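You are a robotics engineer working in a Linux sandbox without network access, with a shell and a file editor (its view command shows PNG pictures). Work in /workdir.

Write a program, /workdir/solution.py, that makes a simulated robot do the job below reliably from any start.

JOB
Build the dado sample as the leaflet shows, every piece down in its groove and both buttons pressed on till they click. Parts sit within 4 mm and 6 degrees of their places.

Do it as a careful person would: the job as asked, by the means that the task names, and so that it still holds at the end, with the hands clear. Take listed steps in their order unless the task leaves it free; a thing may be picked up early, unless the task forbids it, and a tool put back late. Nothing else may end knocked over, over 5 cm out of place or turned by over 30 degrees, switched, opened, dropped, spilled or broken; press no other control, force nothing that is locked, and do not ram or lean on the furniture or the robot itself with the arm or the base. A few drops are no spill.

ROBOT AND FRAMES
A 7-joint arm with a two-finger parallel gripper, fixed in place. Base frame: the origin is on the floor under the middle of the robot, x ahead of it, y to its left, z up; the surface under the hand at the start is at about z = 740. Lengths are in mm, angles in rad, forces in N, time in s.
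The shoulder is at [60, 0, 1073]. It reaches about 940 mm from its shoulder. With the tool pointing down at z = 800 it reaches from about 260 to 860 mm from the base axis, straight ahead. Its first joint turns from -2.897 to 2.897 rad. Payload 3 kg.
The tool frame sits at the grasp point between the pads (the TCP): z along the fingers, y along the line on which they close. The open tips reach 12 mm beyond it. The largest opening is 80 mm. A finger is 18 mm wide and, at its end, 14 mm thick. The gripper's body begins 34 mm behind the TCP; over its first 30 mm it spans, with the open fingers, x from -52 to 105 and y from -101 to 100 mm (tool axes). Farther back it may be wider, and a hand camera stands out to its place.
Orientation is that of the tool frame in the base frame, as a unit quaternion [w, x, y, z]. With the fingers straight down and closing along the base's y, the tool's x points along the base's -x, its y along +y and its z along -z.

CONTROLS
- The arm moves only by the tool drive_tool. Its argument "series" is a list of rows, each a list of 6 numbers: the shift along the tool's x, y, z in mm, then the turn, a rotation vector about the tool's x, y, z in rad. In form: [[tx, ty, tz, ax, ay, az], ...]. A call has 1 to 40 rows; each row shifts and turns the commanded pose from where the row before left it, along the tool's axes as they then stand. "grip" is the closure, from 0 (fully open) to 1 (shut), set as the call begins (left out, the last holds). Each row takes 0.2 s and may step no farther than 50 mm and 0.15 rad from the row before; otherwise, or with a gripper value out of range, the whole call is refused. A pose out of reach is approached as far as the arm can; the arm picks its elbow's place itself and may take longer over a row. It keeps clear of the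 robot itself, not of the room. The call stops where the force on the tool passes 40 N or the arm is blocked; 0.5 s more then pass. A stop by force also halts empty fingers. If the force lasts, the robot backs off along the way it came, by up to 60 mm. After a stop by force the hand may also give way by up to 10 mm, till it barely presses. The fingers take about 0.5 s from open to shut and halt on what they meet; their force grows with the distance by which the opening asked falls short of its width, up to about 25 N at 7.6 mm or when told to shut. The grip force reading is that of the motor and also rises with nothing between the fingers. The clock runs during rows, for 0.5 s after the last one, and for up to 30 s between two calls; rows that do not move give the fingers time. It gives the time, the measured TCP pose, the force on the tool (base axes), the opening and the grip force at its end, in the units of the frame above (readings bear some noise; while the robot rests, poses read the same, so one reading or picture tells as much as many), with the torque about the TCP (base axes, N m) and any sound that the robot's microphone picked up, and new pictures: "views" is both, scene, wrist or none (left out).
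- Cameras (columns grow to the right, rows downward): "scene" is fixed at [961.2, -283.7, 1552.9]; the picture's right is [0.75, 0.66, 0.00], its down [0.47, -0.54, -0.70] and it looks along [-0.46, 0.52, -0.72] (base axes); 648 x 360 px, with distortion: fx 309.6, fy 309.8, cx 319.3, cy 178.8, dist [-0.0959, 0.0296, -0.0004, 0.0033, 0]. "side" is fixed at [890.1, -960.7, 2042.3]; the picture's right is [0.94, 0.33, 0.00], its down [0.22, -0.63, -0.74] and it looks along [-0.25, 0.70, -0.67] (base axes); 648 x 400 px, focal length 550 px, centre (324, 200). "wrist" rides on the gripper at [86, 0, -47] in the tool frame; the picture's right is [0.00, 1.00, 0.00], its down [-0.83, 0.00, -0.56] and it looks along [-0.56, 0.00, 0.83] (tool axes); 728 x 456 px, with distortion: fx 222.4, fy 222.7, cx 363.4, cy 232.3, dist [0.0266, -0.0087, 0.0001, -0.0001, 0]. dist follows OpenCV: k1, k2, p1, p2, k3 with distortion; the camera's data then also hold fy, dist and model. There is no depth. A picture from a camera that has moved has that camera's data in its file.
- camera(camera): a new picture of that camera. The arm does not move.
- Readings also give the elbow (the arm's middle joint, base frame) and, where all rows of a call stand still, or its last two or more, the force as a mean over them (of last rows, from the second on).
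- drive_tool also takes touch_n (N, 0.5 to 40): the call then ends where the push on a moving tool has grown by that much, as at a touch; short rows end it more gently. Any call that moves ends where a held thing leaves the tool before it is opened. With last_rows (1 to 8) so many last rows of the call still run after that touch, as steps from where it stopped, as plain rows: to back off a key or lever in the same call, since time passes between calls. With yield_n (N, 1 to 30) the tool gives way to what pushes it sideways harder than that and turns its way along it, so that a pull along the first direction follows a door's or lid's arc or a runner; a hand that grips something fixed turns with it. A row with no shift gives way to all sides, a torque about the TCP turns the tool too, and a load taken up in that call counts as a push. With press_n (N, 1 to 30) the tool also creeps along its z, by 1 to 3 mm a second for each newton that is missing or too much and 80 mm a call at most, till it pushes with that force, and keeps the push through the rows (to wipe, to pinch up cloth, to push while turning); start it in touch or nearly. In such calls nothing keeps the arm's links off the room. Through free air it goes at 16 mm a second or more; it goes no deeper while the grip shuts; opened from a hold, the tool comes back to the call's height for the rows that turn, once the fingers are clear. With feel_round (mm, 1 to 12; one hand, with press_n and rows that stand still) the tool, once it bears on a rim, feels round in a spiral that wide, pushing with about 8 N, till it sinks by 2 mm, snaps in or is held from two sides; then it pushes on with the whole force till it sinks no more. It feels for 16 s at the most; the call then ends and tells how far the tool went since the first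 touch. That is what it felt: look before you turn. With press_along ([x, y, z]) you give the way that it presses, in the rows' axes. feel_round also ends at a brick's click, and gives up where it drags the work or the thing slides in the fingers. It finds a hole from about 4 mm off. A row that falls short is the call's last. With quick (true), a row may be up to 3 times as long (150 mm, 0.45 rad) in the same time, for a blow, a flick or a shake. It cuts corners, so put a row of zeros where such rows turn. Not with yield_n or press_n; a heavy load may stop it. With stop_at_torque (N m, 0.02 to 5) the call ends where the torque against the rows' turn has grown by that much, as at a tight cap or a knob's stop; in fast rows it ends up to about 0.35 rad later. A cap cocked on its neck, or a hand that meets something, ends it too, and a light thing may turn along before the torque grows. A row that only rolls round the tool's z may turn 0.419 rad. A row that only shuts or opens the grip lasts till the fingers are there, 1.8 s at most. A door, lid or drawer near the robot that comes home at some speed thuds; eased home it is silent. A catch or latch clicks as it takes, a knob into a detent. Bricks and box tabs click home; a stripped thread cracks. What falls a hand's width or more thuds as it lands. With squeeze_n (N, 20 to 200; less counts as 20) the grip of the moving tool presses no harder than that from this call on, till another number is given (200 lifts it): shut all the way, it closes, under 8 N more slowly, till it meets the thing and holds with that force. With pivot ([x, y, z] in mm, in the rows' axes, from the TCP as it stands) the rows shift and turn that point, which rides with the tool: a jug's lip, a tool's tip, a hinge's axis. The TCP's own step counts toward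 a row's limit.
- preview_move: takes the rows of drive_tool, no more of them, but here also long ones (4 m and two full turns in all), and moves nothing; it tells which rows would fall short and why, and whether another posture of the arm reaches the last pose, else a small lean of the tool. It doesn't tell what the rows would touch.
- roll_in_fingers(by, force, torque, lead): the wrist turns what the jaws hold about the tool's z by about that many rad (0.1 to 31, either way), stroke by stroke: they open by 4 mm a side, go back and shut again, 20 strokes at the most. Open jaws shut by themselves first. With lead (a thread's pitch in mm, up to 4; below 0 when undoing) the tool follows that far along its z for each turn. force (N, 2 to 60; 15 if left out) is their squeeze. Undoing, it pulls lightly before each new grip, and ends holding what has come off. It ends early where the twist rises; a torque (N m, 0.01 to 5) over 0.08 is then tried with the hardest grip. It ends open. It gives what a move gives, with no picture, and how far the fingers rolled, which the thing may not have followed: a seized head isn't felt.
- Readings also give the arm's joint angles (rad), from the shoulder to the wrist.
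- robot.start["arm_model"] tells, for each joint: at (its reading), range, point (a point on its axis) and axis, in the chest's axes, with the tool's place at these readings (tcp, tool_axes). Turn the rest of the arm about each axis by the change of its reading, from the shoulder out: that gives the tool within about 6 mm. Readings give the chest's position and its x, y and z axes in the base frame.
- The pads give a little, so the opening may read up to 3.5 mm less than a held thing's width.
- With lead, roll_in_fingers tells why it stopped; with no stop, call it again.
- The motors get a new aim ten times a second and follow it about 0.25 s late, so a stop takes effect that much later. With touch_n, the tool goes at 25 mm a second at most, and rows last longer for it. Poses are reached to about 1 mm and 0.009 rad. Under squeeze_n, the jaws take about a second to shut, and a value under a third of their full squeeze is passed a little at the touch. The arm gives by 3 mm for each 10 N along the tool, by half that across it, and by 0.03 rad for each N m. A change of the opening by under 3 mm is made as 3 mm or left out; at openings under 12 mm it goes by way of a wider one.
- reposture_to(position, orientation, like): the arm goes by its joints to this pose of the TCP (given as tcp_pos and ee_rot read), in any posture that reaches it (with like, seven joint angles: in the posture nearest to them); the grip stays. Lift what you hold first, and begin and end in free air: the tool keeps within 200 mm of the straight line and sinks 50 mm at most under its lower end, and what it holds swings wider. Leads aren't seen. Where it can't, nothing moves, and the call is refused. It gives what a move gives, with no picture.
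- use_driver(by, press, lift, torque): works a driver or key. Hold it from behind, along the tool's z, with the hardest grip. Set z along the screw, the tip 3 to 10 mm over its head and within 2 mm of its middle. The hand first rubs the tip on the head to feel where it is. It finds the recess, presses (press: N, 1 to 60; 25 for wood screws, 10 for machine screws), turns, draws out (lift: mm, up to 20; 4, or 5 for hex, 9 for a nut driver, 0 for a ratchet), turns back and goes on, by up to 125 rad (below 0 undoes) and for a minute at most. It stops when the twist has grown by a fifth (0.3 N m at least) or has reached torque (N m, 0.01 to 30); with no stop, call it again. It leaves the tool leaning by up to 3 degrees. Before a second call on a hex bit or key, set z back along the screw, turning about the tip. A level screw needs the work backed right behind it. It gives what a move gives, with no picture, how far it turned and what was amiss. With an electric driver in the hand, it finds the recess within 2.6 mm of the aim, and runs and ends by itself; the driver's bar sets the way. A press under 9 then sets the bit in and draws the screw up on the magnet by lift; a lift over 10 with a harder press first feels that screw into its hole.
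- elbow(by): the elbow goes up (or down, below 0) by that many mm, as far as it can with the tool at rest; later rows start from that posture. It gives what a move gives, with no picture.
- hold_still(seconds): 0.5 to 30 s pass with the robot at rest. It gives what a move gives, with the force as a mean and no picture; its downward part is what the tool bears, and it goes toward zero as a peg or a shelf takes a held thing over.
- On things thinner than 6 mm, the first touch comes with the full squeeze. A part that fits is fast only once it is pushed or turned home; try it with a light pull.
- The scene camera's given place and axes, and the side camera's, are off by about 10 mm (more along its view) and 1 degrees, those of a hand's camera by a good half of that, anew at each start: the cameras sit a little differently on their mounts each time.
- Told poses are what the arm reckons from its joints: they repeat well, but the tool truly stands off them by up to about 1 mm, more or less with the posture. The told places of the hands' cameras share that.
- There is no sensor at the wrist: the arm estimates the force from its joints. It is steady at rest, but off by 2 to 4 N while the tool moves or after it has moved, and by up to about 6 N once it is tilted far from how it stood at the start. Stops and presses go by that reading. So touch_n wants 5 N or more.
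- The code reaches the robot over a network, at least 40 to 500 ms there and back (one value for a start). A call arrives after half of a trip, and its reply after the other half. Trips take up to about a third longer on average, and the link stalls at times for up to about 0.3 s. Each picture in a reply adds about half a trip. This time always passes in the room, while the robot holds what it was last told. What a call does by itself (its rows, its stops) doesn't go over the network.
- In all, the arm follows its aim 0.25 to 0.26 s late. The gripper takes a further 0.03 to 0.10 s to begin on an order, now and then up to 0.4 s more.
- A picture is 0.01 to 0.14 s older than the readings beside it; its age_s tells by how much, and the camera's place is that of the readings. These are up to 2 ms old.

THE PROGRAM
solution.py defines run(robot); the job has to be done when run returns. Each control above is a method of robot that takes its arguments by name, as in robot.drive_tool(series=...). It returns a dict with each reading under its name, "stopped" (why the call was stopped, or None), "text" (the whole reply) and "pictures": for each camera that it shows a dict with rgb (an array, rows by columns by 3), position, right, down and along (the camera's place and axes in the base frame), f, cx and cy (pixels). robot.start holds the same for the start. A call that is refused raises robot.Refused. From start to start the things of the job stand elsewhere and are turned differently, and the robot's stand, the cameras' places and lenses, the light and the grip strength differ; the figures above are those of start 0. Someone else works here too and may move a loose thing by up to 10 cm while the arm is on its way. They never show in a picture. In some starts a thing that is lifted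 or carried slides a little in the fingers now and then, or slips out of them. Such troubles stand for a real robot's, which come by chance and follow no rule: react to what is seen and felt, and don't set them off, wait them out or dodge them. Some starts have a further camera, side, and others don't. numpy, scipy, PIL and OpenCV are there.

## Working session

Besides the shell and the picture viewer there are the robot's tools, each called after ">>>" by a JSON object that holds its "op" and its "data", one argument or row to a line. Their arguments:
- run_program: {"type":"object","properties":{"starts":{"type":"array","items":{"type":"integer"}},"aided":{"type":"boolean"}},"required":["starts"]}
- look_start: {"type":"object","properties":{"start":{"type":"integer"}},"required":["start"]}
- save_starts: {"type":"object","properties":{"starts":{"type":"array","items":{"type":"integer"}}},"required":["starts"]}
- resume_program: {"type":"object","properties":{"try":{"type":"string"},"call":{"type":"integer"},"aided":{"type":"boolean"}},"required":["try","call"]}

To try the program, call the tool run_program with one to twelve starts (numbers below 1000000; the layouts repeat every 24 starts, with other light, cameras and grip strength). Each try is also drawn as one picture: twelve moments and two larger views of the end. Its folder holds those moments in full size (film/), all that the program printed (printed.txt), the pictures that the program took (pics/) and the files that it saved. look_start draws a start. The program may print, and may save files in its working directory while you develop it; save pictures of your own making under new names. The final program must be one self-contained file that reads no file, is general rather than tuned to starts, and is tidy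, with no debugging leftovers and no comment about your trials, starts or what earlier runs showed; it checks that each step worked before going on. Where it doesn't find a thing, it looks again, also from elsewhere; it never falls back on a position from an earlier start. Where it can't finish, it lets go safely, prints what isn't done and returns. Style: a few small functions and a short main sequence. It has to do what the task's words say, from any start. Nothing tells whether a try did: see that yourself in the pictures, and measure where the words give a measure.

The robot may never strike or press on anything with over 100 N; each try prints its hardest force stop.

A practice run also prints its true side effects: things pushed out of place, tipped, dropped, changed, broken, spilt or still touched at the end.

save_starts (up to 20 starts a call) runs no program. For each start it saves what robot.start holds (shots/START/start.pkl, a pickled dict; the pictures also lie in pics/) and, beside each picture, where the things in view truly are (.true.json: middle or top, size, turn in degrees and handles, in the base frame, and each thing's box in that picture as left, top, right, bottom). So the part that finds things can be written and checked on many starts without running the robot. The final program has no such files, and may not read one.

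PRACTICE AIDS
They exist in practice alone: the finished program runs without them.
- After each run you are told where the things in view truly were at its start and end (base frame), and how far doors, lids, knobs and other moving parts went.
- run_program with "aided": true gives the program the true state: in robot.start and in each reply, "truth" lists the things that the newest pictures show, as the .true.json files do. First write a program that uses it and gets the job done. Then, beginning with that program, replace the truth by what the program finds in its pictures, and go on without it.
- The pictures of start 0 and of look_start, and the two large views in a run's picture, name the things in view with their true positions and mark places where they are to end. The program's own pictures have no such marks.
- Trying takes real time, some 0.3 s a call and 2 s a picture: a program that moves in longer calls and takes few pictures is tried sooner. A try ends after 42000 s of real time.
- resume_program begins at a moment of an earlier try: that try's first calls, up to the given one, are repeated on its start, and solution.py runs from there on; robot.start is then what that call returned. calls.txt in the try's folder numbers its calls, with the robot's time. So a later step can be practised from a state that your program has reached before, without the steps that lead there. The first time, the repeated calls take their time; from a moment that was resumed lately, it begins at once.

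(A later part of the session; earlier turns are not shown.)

>>> {"op": "run_program", "data": {
  "starts": [12,13,14,15,16,17,18,19,20,21,22,23]
}}

```text
start 12: the program ran to its end; ended at 39 s after 8 calls; force stops 0; side effects: none; picture: runs/009_start12/film.png
truly, at the start (base frame, mm): beadboard middle [357.0, 378.0, 813.0], turned -45.0 degrees; beadboard middle [400.0, 421.0, 813.0], turned -45.0 degrees; beadboard middle [442.0, 463.0, 813.0], turned -45.0 degrees; beadboard middle [484.0, 505.0, 813.0], turned -45.0 degrees; fluted post middle [199.0, 606.0, 755.0], turned 62.0 degrees; plinth block middle [415.0, 559.0, 783.0], turned 127.0 degrees; beadboard middle [732.0, 3.0, 813.0], turned -45.0 degrees; beadboard middle [774.0, 46.0, 813.0], turned -45.0 degrees; beadboard middle [817.0, 88.0, 813.0], turned -45.0 degrees; beadboard middle [859.0, 131.0, 813.0], turned -45.0 degrees; fluted post middle [899.0, 72.0, 841.0], turned -35.0 degrees; plinth block middle [753.0, 107.0, 783.0], turned -26.0 degrees; skirting board middle [621.0, 267.0, 776.0], turned -45.0 degrees; shoe moulding middle [590.0, 236.0, 761.0], turned -45.0 degrees; grooved top rail middle [556.0, 202.0, 766.0], turned -45.0 degrees; chair rail middle [514.0, 160.0, 761.0], turned -45.0 degrees
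truly, at the end (base frame, mm): beadboard middle [357.0, 378.0, 813.0], turned -45.0 degrees; beadboard middle [400.0, 421.0, 813.0], turned -45.0 degrees; beadboard middle [442.0, 463.0, 813.0], turned -45.0 degrees; beadboard middle [484.0, 505.0, 813.0], turned -45.0 degrees; fluted post middle [199.0, 606.0, 755.0], turned 62.0 degrees; plinth block middle [415.0, 559.0, 783.0], turned 127.0 degrees; beadboard middle [732.0, 3.0, 813.0], turned -45.0 degrees; beadboard middle [774.0, 46.0, 813.0], turned -45.0 degrees; beadboard middle [817.0, 88.0, 813.0], turned -45.0 degrees; beadboard middle [859.0, 131.0, 813.0], turned -45.0 degrees; fluted post middle [899.0, 72.0, 841.0], turned -35.0 degrees; plinth block middle [753.0, 107.0, 783.0], turned -26.0 degrees; skirting board middle [621.0, 267.0, 776.0], turned -45.0 degrees; shoe moulding middle [590.0, 236.0, 761.0], turned -45.0 degrees; grooved top rail middle [556.0, 202.0, 766.0], turned -45.0 degrees; chair rail middle [514.0, 160.0, 761.0], turned -45.0 degrees

start 13: the program ran to its end; ended at 38 s after 8 calls; force stops 0; side effects: none; picture: runs/009_start13/film.png
truly, at the start (base frame, mm): beadboard middle [286.0, 378.0, 813.0], turned -45.0 degrees; beadboard middle [329.0, 421.0, 813.0], turned -45.0 degrees; beadboard middle [371.0, 463.0, 813.0], turned -45.0 degrees; beadboard middle [414.0, 505.0, 813.0], turned -45.0 degrees; fluted post middle [194.0, 502.0, 841.0], turned 178.0 degrees; plinth block middle [296.0, 324.0, 783.0], turned -145.0 degrees; beadboard middle [661.0, 3.0, 813.0], turned -45.0 degrees; beadboard middle [704.0, 46.0, 813.0], turned -45.0 degrees; beadboard middle [746.0, 88.0, 813.0], turned -45.0 degrees; beadboard middle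 [788.0, 131.0, 813.0], turned -45.0 degrees; fluted post middle [892.0, 145.0, 841.0], turned 89.0 degrees; plinth block middle [944.0, 26.0, 771.0], turned -79.0 degrees; skirting board middle [550.0, 267.0, 776.0], turned -45.0 degrees; shoe moulding middle [519.0, 236.0, 761.0], turned -45.0 degrees; grooved top rail middle [485.0, 202.0, 766.0], turned -45.0 degrees; chair rail middle [427.0, 128.0, 755.0], turned -45.0 degrees
truly, at the end (base frame, mm): beadboard middle [286.0, 378.0, 813.0], turned -45.0 degrees; beadboard middle [329.0, 421.0, 813.0], turned -45.0 degrees; beadboard middle [371.0, 463.0, 813.0], turned -45.0 degrees; beadboard middle [414.0, 505.0, 813.0], turned -45.0 degrees; fluted post middle [194.0, 502.0, 841.0], turned 178.0 degrees; plinth block middle [296.0, 324.0, 783.0], turned -145.0 degrees; beadboard middle [661.0, 3.0, 813.0], turned -45.0 degrees; beadboard middle [704.0, 46.0, 813.0], turned -45.0 degrees; beadboard middle [746.0, 88.0, 813.0], turned -45.0 degrees; beadboard middle [788.0, 131.0, 813.0], turned -45.0 degrees; fluted post middle [892.0, 145.0, 841.0], turned 89.0 degrees; plinth block middle [944.0, 26.0, 771.0], turned -79.0 degrees; skirting board middle [550.0, 267.0, 776.0], turned -45.0 degrees; shoe moulding middle [519.0, 236.0, 761.0], turned -45.0 degrees; grooved top rail middle [485.0, 202.0, 766.0], turned -45.0 degrees; chair rail middle [427.0, 128.0, 755.0], turned -45.0 degrees

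start 14: the program ran to its end; ended at 39 s after 8 calls; force stops 0; side effects: none; picture: runs/009_start14/film.png
truly, at the start (base frame, mm): beadboard middle [322.0, 343.0, 813.0], turned -45.0 degrees; beadboard middle [364.0, 385.0, 813.0], turned -45.0 degrees; beadboard middle [407.0, 428.0, 813.0], turned -45.0 degrees; beadboard middle [449.0, 470.0, 813.0], turned -45.0 degrees; fluted post middle [252.0, 662.0, 755.0], turned -120.0 degrees; plinth block middle [484.0, 535.0, 783.0], turned -92.0 degrees; beadboard middle [697.0, -32.0, 813.0], turned -45.0 degrees; beadboard middle [739.0, 11.0, 813.0], turned -45.0 degrees; beadboard middle [781.0, 53.0, 813.0], turned -45.0 degrees; beadboard middle [824.0, 95.0, 813.0], turned -45.0 degrees; fluted post middle [853.0, -144.0, 829.0], turned 94.0 degrees; plinth block middle [851.0, 40.0, 783.0], turned 148.0 degrees; skirting board middle [585.0, 232.0, 776.0], turned -45.0 degrees; shoe moulding middle [554.0, 201.0, 761.0], turned -45.0 degrees; grooved top rail middle [520.0, 167.0, 766.0], turned -45.0 degrees; chair rail middle [498.0, 60.0, 759.0], turned 130.0 degrees
truly, at the end (base frame, mm): beadboard middle [322.0, 343.0, 813.0], turned -45.0 degrees; beadboard middle [364.0, 385.0, 813.0], turned -45.0 degrees; beadboard middle [407.0, 428.0, 813.0], turned -45.0 degrees; beadboard middle [449.0, 470.0, 813.0], turned -45.0 degrees; fluted post middle [252.0, 662.0, 755.0], turned -120.0 degrees; plinth block middle [484.0, 535.0, 783.0], turned -92.0 degrees; beadboard middle [697.0, -32.0, 813.0], turned -45.0 degrees; beadboard middle [739.0, 11.0, 813.0], turned -45.0 degrees; beadboard middle [781.0, 53.0, 813.0], turned -45.0 degrees; beadboard middle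 [824.0, 95.0, 813.0], turned -45.0 degrees; fluted post middle [853.0, -144.0, 829.0], turned 94.0 degrees; plinth block middle [851.0, 40.0, 783.0], turned 148.0 degrees; skirting board middle [585.0, 232.0, 776.0], turned -45.0 degrees; shoe moulding middle [554.0, 201.0, 761.0], turned -45.0 degrees; grooved top rail middle [520.0, 167.0, 766.0], turned -45.0 degrees; chair rail middle [498.0, 60.0, 759.0], turned 130.0 degrees

start 15: the program ran to its end; ended at 38 s after 8 calls; force stops 0; side effects: none; picture: runs/009_start15/film.png
truly, at the start (base frame, mm): beadboard middle [286.0, 520.0, 813.0], turned -45.0 degrees; beadboard middle [329.0, 562.0, 813.0], turned -45.0 degrees; beadboard middle [371.0, 604.0, 813.0], turned -45.0 degrees; beadboard middle [414.0, 647.0, 813.0], turned -45.0 degrees; fluted post middle [213.0, 701.0, 829.0], turned -108.0 degrees; plinth block middle [497.0, 660.0, 783.0], turned 170.0 degrees; beadboard middle [661.0, 145.0, 813.0], turned -45.0 degrees; beadboard middle [704.0, 187.0, 813.0], turned -45.0 degrees; beadboard middle [746.0, 230.0, 813.0], turned -45.0 degrees; beadboard middle [788.0, 272.0, 813.0], turned -45.0 degrees; fluted post middle [891.0, 100.0, 829.0], turned 33.0 degrees; plinth block middle [941.0, 163.0, 771.0], turned -4.0 degrees; skirting board middle [550.0, 409.0, 776.0], turned -45.0 degrees; shoe moulding middle [519.0, 377.0, 761.0], turned -45.0 degrees; grooved top rail middle [485.0, 344.0, 766.0], turned -45.0 degrees; chair rail middle [443.0, 302.0, 761.0], turned -45.0 degrees
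truly, at the end (base frame, mm): beadboard middle [286.0, 520.0, 813.0], turned -45.0 degrees; beadboard middle [329.0, 562.0, 813.0], turned -45.0 degrees; beadboard middle [371.0, 604.0, 813.0], turned -45.0 degrees; beadboard middle [414.0, 647.0, 813.0], turned -45.0 degrees; fluted post middle [213.0, 701.0, 829.0], turned -108.0 degrees; plinth block middle [497.0, 660.0, 783.0], turned 170.0 degrees; beadboard middle [661.0, 145.0, 813.0], turned -45.0 degrees; beadboard middle [704.0, 187.0, 813.0], turned -45.0 degrees; beadboard middle [746.0, 230.0, 813.0], turned -45.0 degrees; beadboard middle [788.0, 272.0, 813.0], turned -45.0 degrees; fluted post middle [891.0, 100.0, 829.0], turned 33.0 degrees; plinth block middle [941.0, 163.0, 771.0], turned -4.0 degrees; skirting board middle [550.0, 409.0, 776.0], turned -45.0 degrees; shoe moulding middle [519.0, 377.0, 761.0], turned -45.0 degrees; grooved top rail middle [485.0, 344.0, 766.0], turned -45.0 degrees; chair rail middle [443.0, 302.0, 761.0], turned -45.0 degrees

start 16: the program ran to its end; ended at 39 s after 8 calls; force stops 0; side effects: none; picture: runs/009_start16/film.png
truly, at the start (base frame, mm): beadboard middle [216.0, 449.0, 813.0], turned -45.0 degrees; beadboard middle [258.0, 491.0, 813.0], turned -45.0 degrees; beadboard middle [301.0, 534.0, 813.0], turned -45.0 degrees; beadboard middle [343.0, 576.0, 813.0], turned -45.0 degrees; fluted post middle [307.0, 716.0, 841.0], turned 53.0 degrees; plinth block middle [141.0, 490.0, 783.0], turned 90.0 degrees; beadboard middle [590.0, 74.0, 813.0], turned -45.0 degrees; beadboard middle [633.0, 117.0, 813.0], turned -45.0 degrees; beadboard middle [675.0, 159.0, 813.0], turned -45.0 degrees; beadboard middle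 [718.0, 202.0, 813.0], turned -45.0 degrees; fluted post middle [873.0, 323.0, 758.0], turned -41.0 degrees; plinth block middle [764.0, 121.0, 783.0], turned -91.0 degrees; skirting board middle [479.0, 338.0, 776.0], turned -45.0 degrees; shoe moulding middle [448.0, 307.0, 761.0], turned -45.0 degrees; grooved top rail middle [414.0, 273.0, 766.0], turned -45.0 degrees; chair rail middle [373.0, 231.0, 761.0], turned -45.0 degrees
truly, at the end (base frame, mm): beadboard middle [216.0, 449.0, 813.0], turned -45.0 degrees; beadboard middle [258.0, 491.0, 813.0], turned -45.0 degrees; beadboard middle [301.0, 534.0, 813.0], turned -45.0 degrees; beadboard middle [343.0, 576.0, 813.0], turned -45.0 degrees; fluted post middle [307.0, 716.0, 841.0], turned 53.0 degrees; plinth block middle [141.0, 490.0, 783.0], turned 90.0 degrees; beadboard middle [590.0, 74.0, 813.0], turned -45.0 degrees; beadboard middle [633.0, 117.0, 813.0], turned -45.0 degrees; beadboard middle [675.0, 159.0, 813.0], turned -45.0 degrees; beadboard middle [718.0, 202.0, 813.0], turned -45.0 degrees; fluted post middle [873.0, 323.0, 758.0], turned -41.0 degrees; plinth block middle [764.0, 121.0, 783.0], turned -91.0 degrees; skirting board middle [479.0, 338.0, 776.0], turned -45.0 degrees; shoe moulding middle [448.0, 307.0, 761.0], turned -45.0 degrees; grooved top rail middle [414.0, 273.0, 766.0], turned -45.0 degrees; chair rail middle [373.0, 231.0, 761.0], turned -45.0 degrees

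start 17: the program ran to its end; ended at 39 s after 8 calls; force stops 0; side effects: none; picture: runs/009_start17/film.png
truly, at the start (base frame, mm): beadboard middle [570.0, 115.0, 813.0], turned -90.0 degrees; beadboard middle [630.0, 115.0, 813.0], turned -90.0 degrees; beadboard middle [690.0, 115.0, 813.0], turned -90.0 degrees; beadboard middle [750.0, 115.0, 813.0], turned -90.0 degrees; fluted post middle [642.0, 248.0, 841.0], turned 37.0 degrees; plinth block middle [787.0, 265.0, 783.0], turned -103.0 degrees; beadboard middle [570.0, -415.0, 813.0], turned -90.0 degrees; beadboard middle [630.0, -415.0, 813.0], turned -90.0 degrees; beadboard middle [690.0, -415.0, 813.0], turned -90.0 degrees; beadboard middle [750.0, -415.0, 813.0], turned -90.0 degrees; fluted post middle [563.0, -702.0, 758.0], turned 18.0 degrees; plinth block middle [523.0, -526.0, 783.0], turned 139.0 degrees; skirting board middle [678.0, -150.0, 776.0], turned -90.0 degrees; shoe moulding middle [634.0, -150.0, 761.0], turned -90.0 degrees; grooved top rail middle [586.0, -150.0, 766.0], turned -90.0 degrees; chair rail middle [527.0, -150.0, 761.0], turned -90.0 degrees
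truly, at the end (base frame, mm): beadboard middle [570.0, 115.0, 813.0], turned -90.0 degrees; beadboard middle [630.0, 115.0, 813.0], turned -90.0 degrees; beadboard middle [690.0, 115.0, 813.0], turned -90.0 degrees; beadboard middle [750.0, 115.0, 813.0], turned -90.0 degrees; fluted post middle [642.0, 248.0, 841.0], turned 37.0 degrees; plinth block middle [787.0, 265.0, 783.0], turned -103.0 degrees; beadboard middle [570.0, -415.0, 813.0], turned -90.0 degrees; beadboard middle [630.0, -415.0, 813.0], turned -90.0 degrees; beadboard middle [690.0, -415.0, 813.0], turned -90.0 degrees; beadboard middle [750.0, -415.0, 813.0], turned -90.0 degrees; fluted post middle [563.0, -702.0, 758.0], turned 18.0 degrees; plinth block middle [523.0, -526.0, 783.0], turned 139.0 degrees; skirting board middle [678.0, -150.0, 776.0], turned -90.0 degrees; shoe moulding middle [634.0, -150.0, 761.0], turned -90.0 degrees; grooved top rail middle [586.0, -150.0, 766.0], turned -90.0 degrees; chair rail middle [527.0, -150.0, 761.0], turned -90.0 degrees

start 18: the program ran to its end; ended at 37 s after 8 calls; force stops 0; side effects: none; picture: runs/009_start18/film.png
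truly, at the start (base frame, mm): beadboard middle [286.0, 520.0, 813.0], turned -45.0 degrees; beadboard middle [329.0, 562.0, 813.0], turned -45.0 degrees; beadboard middle [371.0, 605.0, 813.0], turned -45.0 degrees; beadboard middle [414.0, 647.0, 813.0], turned -45.0 degrees; fluted post middle [194.0, 698.0, 829.0], turned 164.0 degrees; plinth block middle [290.0, 718.0, 783.0], turned 19.0 degrees; beadboard middle [661.0, 145.0, 813.0], turned -45.0 degrees; beadboard middle [704.0, 187.0, 813.0], turned -45.0 degrees; beadboard middle [746.0, 230.0, 813.0], turned -45.0 degrees; beadboard middle [788.0, 272.0, 813.0], turned -45.0 degrees; fluted post middle [818.0, 91.0, 841.0], turned -133.0 degrees; plinth block middle [670.0, 264.0, 783.0], turned -25.0 degrees; skirting board middle [550.0, 409.0, 776.0], turned -45.0 degrees; shoe moulding middle [519.0, 378.0, 761.0], turned -45.0 degrees; grooved top rail middle [485.0, 344.0, 766.0], turned -45.0 degrees; chair rail middle [443.0, 302.0, 761.0], turned -45.0 degrees
truly, at the end (base frame, mm): beadboard middle [286.0, 520.0, 813.0], turned -45.0 degrees; beadboard middle [329.0, 562.0, 813.0], turned -45.0 degrees; beadboard middle [371.0, 605.0, 813.0], turned -45.0 degrees; beadboard middle [414.0, 647.0, 813.0], turned -45.0 degrees; fluted post middle [194.0, 698.0, 829.0], turned 164.0 degrees; plinth block middle [290.0, 718.0, 783.0], turned 19.0 degrees; beadboard middle [661.0, 145.0, 813.0], turned -45.0 degrees; beadboard middle [704.0, 187.0, 813.0], turned -45.0 degrees; beadboard middle [746.0, 230.0, 813.0], turned -45.0 degrees; beadboard middle [788.0, 272.0, 813.0], turned -45.0 degrees; fluted post middle [818.0, 91.0, 841.0], turned -133.0 degrees; plinth block middle [670.0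, 264.0, 783.0], turned -25.0 degrees; skirting board middle [550.0, 409.0, 776.0], turned -45.0 degrees; shoe moulding middle [519.0, 378.0, 761.0], turned -45.0 degrees; grooved top rail middle [485.0, 344.0, 766.0], turned -45.0 degrees; chair rail middle [443.0, 302.0, 761.0], turned -45.0 degrees

start 19: the program ran to its end; ended at 38 s after 8 calls; force stops 0; side effects: none; picture: runs/009_start19/film.png
truly, at the start (base frame, mm): beadboard middle [251.0, 484.0, 813.0], turned -45.0 degrees; beadboard middle [293.0, 527.0, 813.0], turned -45.0 degrees; beadboard middle [336.0, 569.0, 813.0], turned -45.0 degrees; beadboard middle [378.0, 612.0, 813.0], turned -45.0 degrees; fluted post middle [166.0, 607.0, 841.0], turned 75.0 degrees; plinth block middle [138.0, 525.0, 783.0], turned -21.0 degrees; beadboard middle [626.0, 110.0, 813.0], turned -45.0 degrees; beadboard middle [668.0, 152.0, 813.0], turned -45.0 degrees; beadboard middle [711.0, 194.0, 813.0], turned -45.0 degrees; beadboard middle [753.0, 237.0, 813.0], turned -45.0 degrees; fluted post middle [636.0, 202.0, 841.0], turned -107.0 degrees; plinth block middle [773.0, 368.0, 771.0], turned 59.0 degrees; skirting board middle [515.0, 373.0, 776.0], turned -45.0 degrees; shoe moulding middle [484.0, 342.0, 761.0], turned -45.0 degrees; grooved top rail middle [450.0, 308.0, 766.0], turned -45.0 degrees; chair rail middle [503.0, 133.0, 760.0], turned -38.0 degrees
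truly, at the end (base frame, mm): beadboard middle [251.0, 484.0, 813.0], turned -45.0 degrees; beadboard middle [293.0, 527.0, 813.0], turned -45.0 degrees; beadboard middle [336.0, 569.0, 813.0], turned -45.0 degrees; beadboard middle [378.0, 612.0, 813.0], turned -45.0 degrees; fluted post middle [166.0, 607.0, 841.0], turned 75.0 degrees; plinth block middle [138.0, 525.0, 783.0], turned -21.0 degrees; beadboard middle [626.0, 110.0, 813.0], turned -45.0 degrees; beadboard middle [668.0, 152.0, 813.0], turned -45.0 degrees; beadboard middle [711.0, 194.0, 813.0], turned -45.0 degrees; beadboard middle [753.0, 237.0, 813.0], turned -45.0 degrees; fluted post middle [636.0, 202.0, 841.0], turned -107.0 degrees; plinth block middle [773.0, 368.0, 771.0], turned 59.0 degrees; skirting board middle [515.0, 373.0, 776.0], turned -45.0 degrees; shoe moulding middle [484.0, 342.0, 761.0], turned -45.0 degrees; grooved top rail middle [450.0, 308.0, 766.0], turned -45.0 degrees; chair rail middle [503.0, 133.0, 760.0], turned -38.0 degrees

start 20: the program ran to its end; ended at 35 s after 8 calls; force stops 0; side effects: none; picture: runs/009_start20/film.png
truly, at the start (base frame, mm): beadboard middle [145.0, 520.0, 813.0], turned -45.0 degrees; beadboard middle [187.0, 562.0, 813.0], turned -45.0 degrees; beadboard middle [230.0, 605.0, 813.0], turned -45.0 degrees; beadboard middle [272.0, 647.0, 813.0], turned -45.0 degrees; fluted post middle [52.0, 581.0, 841.0], turned -45.0 degrees; plinth block middle [199.0, 456.0, 783.0], turned -26.0 degrees; beadboard middle [520.0, 145.0, 813.0], turned -45.0 degrees; beadboard middle [562.0, 187.0, 813.0], turned -45.0 degrees; beadboard middle [605.0, 230.0, 813.0], turned -45.0 degrees; beadboard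 middle [647.0, 272.0, 813.0], turned -45.0 degrees; fluted post middle [647.0, 455.0, 829.0], turned 98.0 degrees; plinth block middle [553.0, 64.0, 783.0], turned -4.0 degrees; skirting board middle [409.0, 409.0, 776.0], turned -45.0 degrees; shoe moulding middle [378.0, 378.0, 761.0], turned -45.0 degrees; grooved top rail middle [344.0, 344.0, 766.0], turned -45.0 degrees; chair rail middle [319.0, 266.0, 761.0], turned 131.0 degrees
truly, at the end (base frame, mm): beadboard middle [145.0, 520.0, 813.0], turned -45.0 degrees; beadboard middle [187.0, 562.0, 813.0], turned -45.0 degrees; beadboard middle [230.0, 605.0, 813.0], turned -45.0 degrees; beadboard middle [272.0, 647.0, 813.0], turned -45.0 degrees; fluted post middle [52.0, 581.0, 841.0], turned -45.0 degrees; plinth block middle [199.0, 456.0, 783.0], turned -26.0 degrees; beadboard middle [520.0, 145.0, 813.0], turned -45.0 degrees; beadboard middle [562.0, 187.0, 813.0], turned -45.0 degrees; beadboard middle [605.0, 230.0, 813.0], turned -45.0 degrees; beadboard middle [647.0, 272.0, 813.0], turned -45.0 degrees; fluted post middle [647.0, 455.0, 829.0], turned 98.0 degrees; plinth block middle [553.0, 64.0, 783.0], turned -4.0 degrees; skirting board middle [409.0, 409.0, 776.0], turned -45.0 degrees; shoe moulding middle [378.0, 378.0, 761.0], turned -45.0 degrees; grooved top rail middle [344.0, 344.0, 766.0], turned -45.0 degrees; chair rail middle [319.0, 266.0, 761.0], turned 131.0 degrees

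start 21: the program ran to its end; ended at 38 s after 8 calls; force stops 0; side effects: none; picture: runs/009_start21/film.png
truly, at the start (base frame, mm): beadboard middle [322.0, 414.0, 813.0], turned -45.0 degrees; beadboard middle [364.0, 456.0, 813.0], turned -45.0 degrees; beadboard middle [407.0, 498.0, 813.0], turned -45.0 degrees; beadboard middle [449.0, 541.0, 813.0], turned -45.0 degrees; fluted post middle [242.0, 710.0, 755.0], turned 27.0 degrees; plinth block middle [265.0, 423.0, 783.0], turned 109.0 degrees; beadboard middle [697.0, 39.0, 813.0], turned -45.0 degrees; beadboard middle [739.0, 81.0, 813.0], turned -45.0 degrees; beadboard middle [781.0, 124.0, 813.0], turned -45.0 degrees; beadboard middle [824.0, 166.0, 813.0], turned -45.0 degrees; fluted post middle [777.0, -66.0, 841.0], turned 178.0 degrees; plinth block middle [801.0, 77.0, 783.0], turned 38.0 degrees; skirting board middle [586.0, 303.0, 776.0], turned -45.0 degrees; shoe moulding middle [554.0, 271.0, 761.0], turned -45.0 degrees; grooved top rail middle [549.0, 218.0, 766.0], turned 136.0 degrees; chair rail middle [479.0, 196.0, 761.0], turned -45.0 degrees
truly, at the end (base frame, mm): beadboard middle [322.0, 414.0, 813.0], turned -45.0 degrees; beadboard middle [364.0, 456.0, 813.0], turned -45.0 degrees; beadboard middle [407.0, 498.0, 813.0], turned -45.0 degrees; beadboard middle [449.0, 541.0, 813.0], turned -45.0 degrees; fluted post middle [242.0, 710.0, 755.0], turned 27.0 degrees; plinth block middle [265.0, 423.0, 783.0], turned 109.0 degrees; beadboard middle [697.0, 39.0, 813.0], turned -45.0 degrees; beadboard middle [739.0, 81.0, 813.0], turned -45.0 degrees; beadboard middle [781.0, 124.0, 813.0], turned -45.0 degrees; beadboard middle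 [824.0, 166.0, 813.0], turned -45.0 degrees; fluted post middle [777.0, -66.0, 841.0], turned 178.0 degrees; plinth block middle [801.0, 77.0, 783.0], turned 38.0 degrees; skirting board middle [586.0, 303.0, 776.0], turned -45.0 degrees; shoe moulding middle [554.0, 271.0, 761.0], turned -45.0 degrees; grooved top rail middle [549.0, 218.0, 766.0], turned 136.0 degrees; chair rail middle [479.0, 196.0, 761.0], turned -45.0 degrees

start 22: the program ran to its end; ended at 39 s after 8 calls; force stops 0; side effects: none; picture: runs/009_start22/film.png
truly, at the start (base frame, mm): beadboard middle [357.0, 378.0, 813.0], turned -45.0 degrees; beadboard middle [400.0, 421.0, 813.0], turned -45.0 degrees; beadboard middle [442.0, 463.0, 813.0], turned -45.0 degrees; beadboard middle [484.0, 506.0, 813.0], turned -45.0 degrees; fluted post middle [245.0, 416.0, 841.0], turned -19.0 degrees; plinth block middle [272.0, 462.0, 783.0], turned 124.0 degrees; beadboard middle [732.0, 4.0, 813.0], turned -45.0 degrees; beadboard middle [774.0, 46.0, 813.0], turned -45.0 degrees; beadboard middle [817.0, 88.0, 813.0], turned -45.0 degrees; beadboard middle [859.0, 131.0, 813.0], turned -45.0 degrees; fluted post middle [808.0, 327.0, 829.0], turned -62.0 degrees; plinth block middle [883.0, -118.0, 771.0], turned 166.0 degrees; skirting board middle [621.0, 267.0, 776.0], turned -45.0 degrees; shoe moulding middle [590.0, 236.0, 761.0], turned -45.0 degrees; grooved top rail middle [556.0, 202.0, 766.0], turned -45.0 degrees; chair rail middle [514.0, 161.0, 761.0], turned -45.0 degrees
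truly, at the end (base frame, mm): beadboard middle [357.0, 378.0, 813.0], turned -45.0 degrees; beadboard middle [400.0, 421.0, 813.0], turned -45.0 degrees; beadboard middle [442.0, 463.0, 813.0], turned -45.0 degrees; beadboard middle [484.0, 506.0, 813.0], turned -45.0 degrees; fluted post middle [245.0, 416.0, 841.0], turned -19.0 degrees; plinth block middle [272.0, 462.0, 783.0], turned 124.0 degrees; beadboard middle [732.0, 4.0, 813.0], turned -45.0 degrees; beadboard middle [774.0, 46.0, 813.0], turned -45.0 degrees; beadboard middle [817.0, 88.0, 813.0], turned -45.0 degrees; beadboard middle [859.0, 131.0, 813.0], turned -45.0 degrees; fluted post middle [808.0, 327.0, 829.0], turned -62.0 degrees; plinth block middle [883.0, -118.0, 771.0], turned 166.0 degrees; skirting board middle [621.0, 267.0, 776.0], turned -45.0 degrees; shoe moulding middle [590.0, 236.0, 761.0], turned -45.0 degrees; grooved top rail middle [556.0, 202.0, 766.0], turned -45.0 degrees; chair rail middle [514.0, 161.0, 761.0], turned -45.0 degrees

start 23: the program ran to its end; ended at 44 s after 8 calls; force stops 0; side effects: none; picture: runs/009_start23/film.png
truly, at the start (base frame, mm): beadboard middle [286.0, 449.0, 813.0], turned -45.0 degrees; beadboard middle [329.0, 491.0, 813.0], turned -45.0 degrees; beadboard middle [371.0, 534.0, 813.0], turned -45.0 degrees; beadboard middle [414.0, 576.0, 813.0], turned -45.0 degrees; fluted post middle [285.0, 640.0, 841.0], turned -111.0 degrees; plinth block middle [257.0, 493.0, 783.0], turned -30.0 degrees; beadboard middle [661.0, 74.0, 813.0], turned -45.0 degrees; beadboard middle [704.0, 117.0, 813.0], turned -45.0 degrees; beadboard middle [746.0, 159.0, 813.0], turned -45.0 degrees; beadboard middle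 [788.0, 202.0, 813.0], turned -45.0 degrees; fluted post middle [854.0, 249.0, 841.0], turned 32.0 degrees; plinth block middle [730.0, 18.0, 783.0], turned -176.0 degrees; skirting board middle [550.0, 338.0, 776.0], turned -45.0 degrees; shoe moulding middle [519.0, 307.0, 761.0], turned -45.0 degrees; grooved top rail middle [485.0, 273.0, 766.0], turned -45.0 degrees; chair rail middle [443.0, 231.0, 761.0], turned -45.0 degrees
truly, at the end (base frame, mm): beadboard middle [286.0, 449.0, 813.0], turned -45.0 degrees; beadboard middle [329.0, 491.0, 813.0], turned -45.0 degrees; beadboard middle [371.0, 534.0, 813.0], turned -45.0 degrees; beadboard middle [414.0, 576.0, 813.0], turned -45.0 degrees; fluted post middle [285.0, 640.0, 841.0], turned -111.0 degrees; plinth block middle [257.0, 493.0, 783.0], turned -30.0 degrees; beadboard middle [661.0, 74.0, 813.0], turned -45.0 degrees; beadboard middle [704.0, 117.0, 813.0], turned -45.0 degrees; beadboard middle [746.0, 159.0, 813.0], turned -45.0 degrees; beadboard middle [788.0, 202.0, 813.0], turned -45.0 degrees; fluted post middle [854.0, 249.0, 841.0], turned 32.0 degrees; plinth block middle [730.0, 18.0, 783.0], turned -176.0 degrees; skirting board middle [550.0, 338.0, 776.0], turned -45.0 degrees; shoe moulding middle [519.0, 307.0, 761.0], turned -45.0 degrees; grooved top rail middle [485.0, 273.0, 766.0], turned -45.0 degrees; chair rail middle [443.0, 231.0, 761.0], turned -45.0 degrees
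```

```bash
cd /workdir && ls -la . src runs && wc -l src/*.py
```

```text
.:
total 116
drwxr-xr-x  8 agent agent  4096 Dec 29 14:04 .
drwxr-xr-x 22 root  root   4096 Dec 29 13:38 ..
-rw-r--r--  1 agent agent  2402 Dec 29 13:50 ba.py
-rw-r--r--  1 agent agent   497 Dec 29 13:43 cams.py
-rw-r--r--  1 agent agent  1621 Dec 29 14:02 d1.py
-rw-r--r--  1 agent agent  1490 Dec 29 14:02 d2.py
-rw-r--r--  1 agent agent   740 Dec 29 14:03 d3.py
-rw-r--r--  1 agent agent  1612 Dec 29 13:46 dev.py
-rw-r--r--  1 agent agent  3792 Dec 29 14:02 dims.py
-rw-r--r--  1 agent agent   961 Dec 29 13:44 geo.py
-rw-r--r--  1 agent agent  1070 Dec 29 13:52 handfit.py
-rw-r--r--  1 agent agent   798 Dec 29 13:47 mont.py
drwxr-xr-x  2 agent agent  4096 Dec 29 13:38 pics
-rw-r--r--  1 agent agent  1013 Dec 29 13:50 rect.py
drwxr-xr-x 31 agent agent  4096 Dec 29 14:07 runs
drwxr-xr-x 30 agent agent  4096 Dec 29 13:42 shots
-rw-r--r--  1 agent agent 22600 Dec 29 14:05 solution.py
drwxr-xr-x  2 agent agent  4096 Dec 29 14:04 src
drwxr-xr-x  3 agent agent  4096 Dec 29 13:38 start0
-rw-r--r--  1 agent agent   850 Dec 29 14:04 t1.py
-rw-r--r--  1 agent agent   766 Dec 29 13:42 tab.py
-rw-r--r--  1 agent agent   818 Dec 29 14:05 tmain.py
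drwxr-xr-x  2 agent agent  4096 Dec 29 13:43 v

runs:
total 124
drwxr-xr-x 31 agent agent 4096 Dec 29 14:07 .
drwxr-xr-x  8 agent agent 4096 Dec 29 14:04 ..
drwxr-xr-x  3 agent agent 4096 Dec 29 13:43 003_start4
drwxr-xr-x  4 agent agent 4096 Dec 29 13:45 004_start0
drwxr-xr-x  4 agent agent 4096 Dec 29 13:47 005_start0
drwxr-xr-x  4 agent agent 4096 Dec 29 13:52 006_start3
drwxr-xr-x  4 agent agent 4096 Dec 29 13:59 007_start11
drwxr-xr-x  4 agent agent 4096 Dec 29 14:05 008_start0
drwxr-xr-x  4 agent agent 4096 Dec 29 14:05 008_start1
drwxr-xr-x  4 agent agent 4096 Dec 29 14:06 008_start10
drwxr-xr-x  4 agent agent 4096 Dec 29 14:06 008_start11
drwxr-xr-x  4 agent agent 4096 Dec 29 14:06 008_start2
drwxr-xr-x  4 agent agent 4096 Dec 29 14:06 008_start3
drwxr-xr-x  4 agent agent 4096 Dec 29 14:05 008_start4
drwxr-xr-x  4 agent agent 4096 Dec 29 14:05 008_start5
drwxr-xr-x  4 agent agent 4096 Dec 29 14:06 008_start6
drwxr-xr-x  4 agent agent 4096 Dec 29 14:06 008_start7
drwxr-xr-x  4 agent agent 4096 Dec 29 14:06 008_start8
drwxr-xr-x  4 agent agent 4096 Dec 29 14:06 008_start9
drwxr-xr-x  4 agent agent 4096 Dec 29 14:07 009_start12
drwxr-xr-x  4 agent agent 4096 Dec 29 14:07 009_start13
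drwxr-xr-x  4 agent agent 4096 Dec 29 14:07 009_start14
drwxr-xr-x  4 agent agent 4096 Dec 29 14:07 009_start15
drwxr-xr-x  4 agent agent 4096 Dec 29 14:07 009_start16
drwxr-xr-x  4 agent agent 4096 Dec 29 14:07 009_start17
drwxr-xr-x  4 agent agent 4096 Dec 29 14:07 009_start18
drwxr-xr-x  4 agent agent 4096 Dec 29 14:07 009_start19
drwxr-xr-x  4 agent agent 4096 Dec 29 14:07 009_start20
drwxr-xr-x  4 agent agent 4096 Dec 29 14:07 009_start21
drwxr-xr-x  4 agent agent 4096 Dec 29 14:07 009_start22
drwxr-xr-x  4 agent agent 4096 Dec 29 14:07 009_start23

src:
total 48
drwxr-xr-x 2 agent agent 4096 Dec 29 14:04 .
drwxr-xr-x 8 agent agent 4096 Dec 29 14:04 ..
-rw-r--r-- 1 agent agent 4175 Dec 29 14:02 a_geom.py
-rw-r--r-- 1 agent agent 1091 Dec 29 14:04 b2_kit.py
-rw-r--r-- 1 agent agent 4317 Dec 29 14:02 b_shapes.py
-rw-r--r-- 1 agent agent 3882 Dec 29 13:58 c_arm.py
-rw-r--r-- 1 agent agent 1887 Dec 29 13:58 d_tmp.py
-rw-r--r-- 1 agent agent 4916 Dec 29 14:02 e_vision.py
-rw-r--r-- 1 agent agent 1514 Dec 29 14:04 f_find.py
  117 src/a_geom.py
   20 src/b2_kit.py
   90 src/b_shapes.py
   81 src/c_arm.py
   34 src/d_tmp.py
  101 src/e_vision.py
   29 src/f_find.py
  472 total
```

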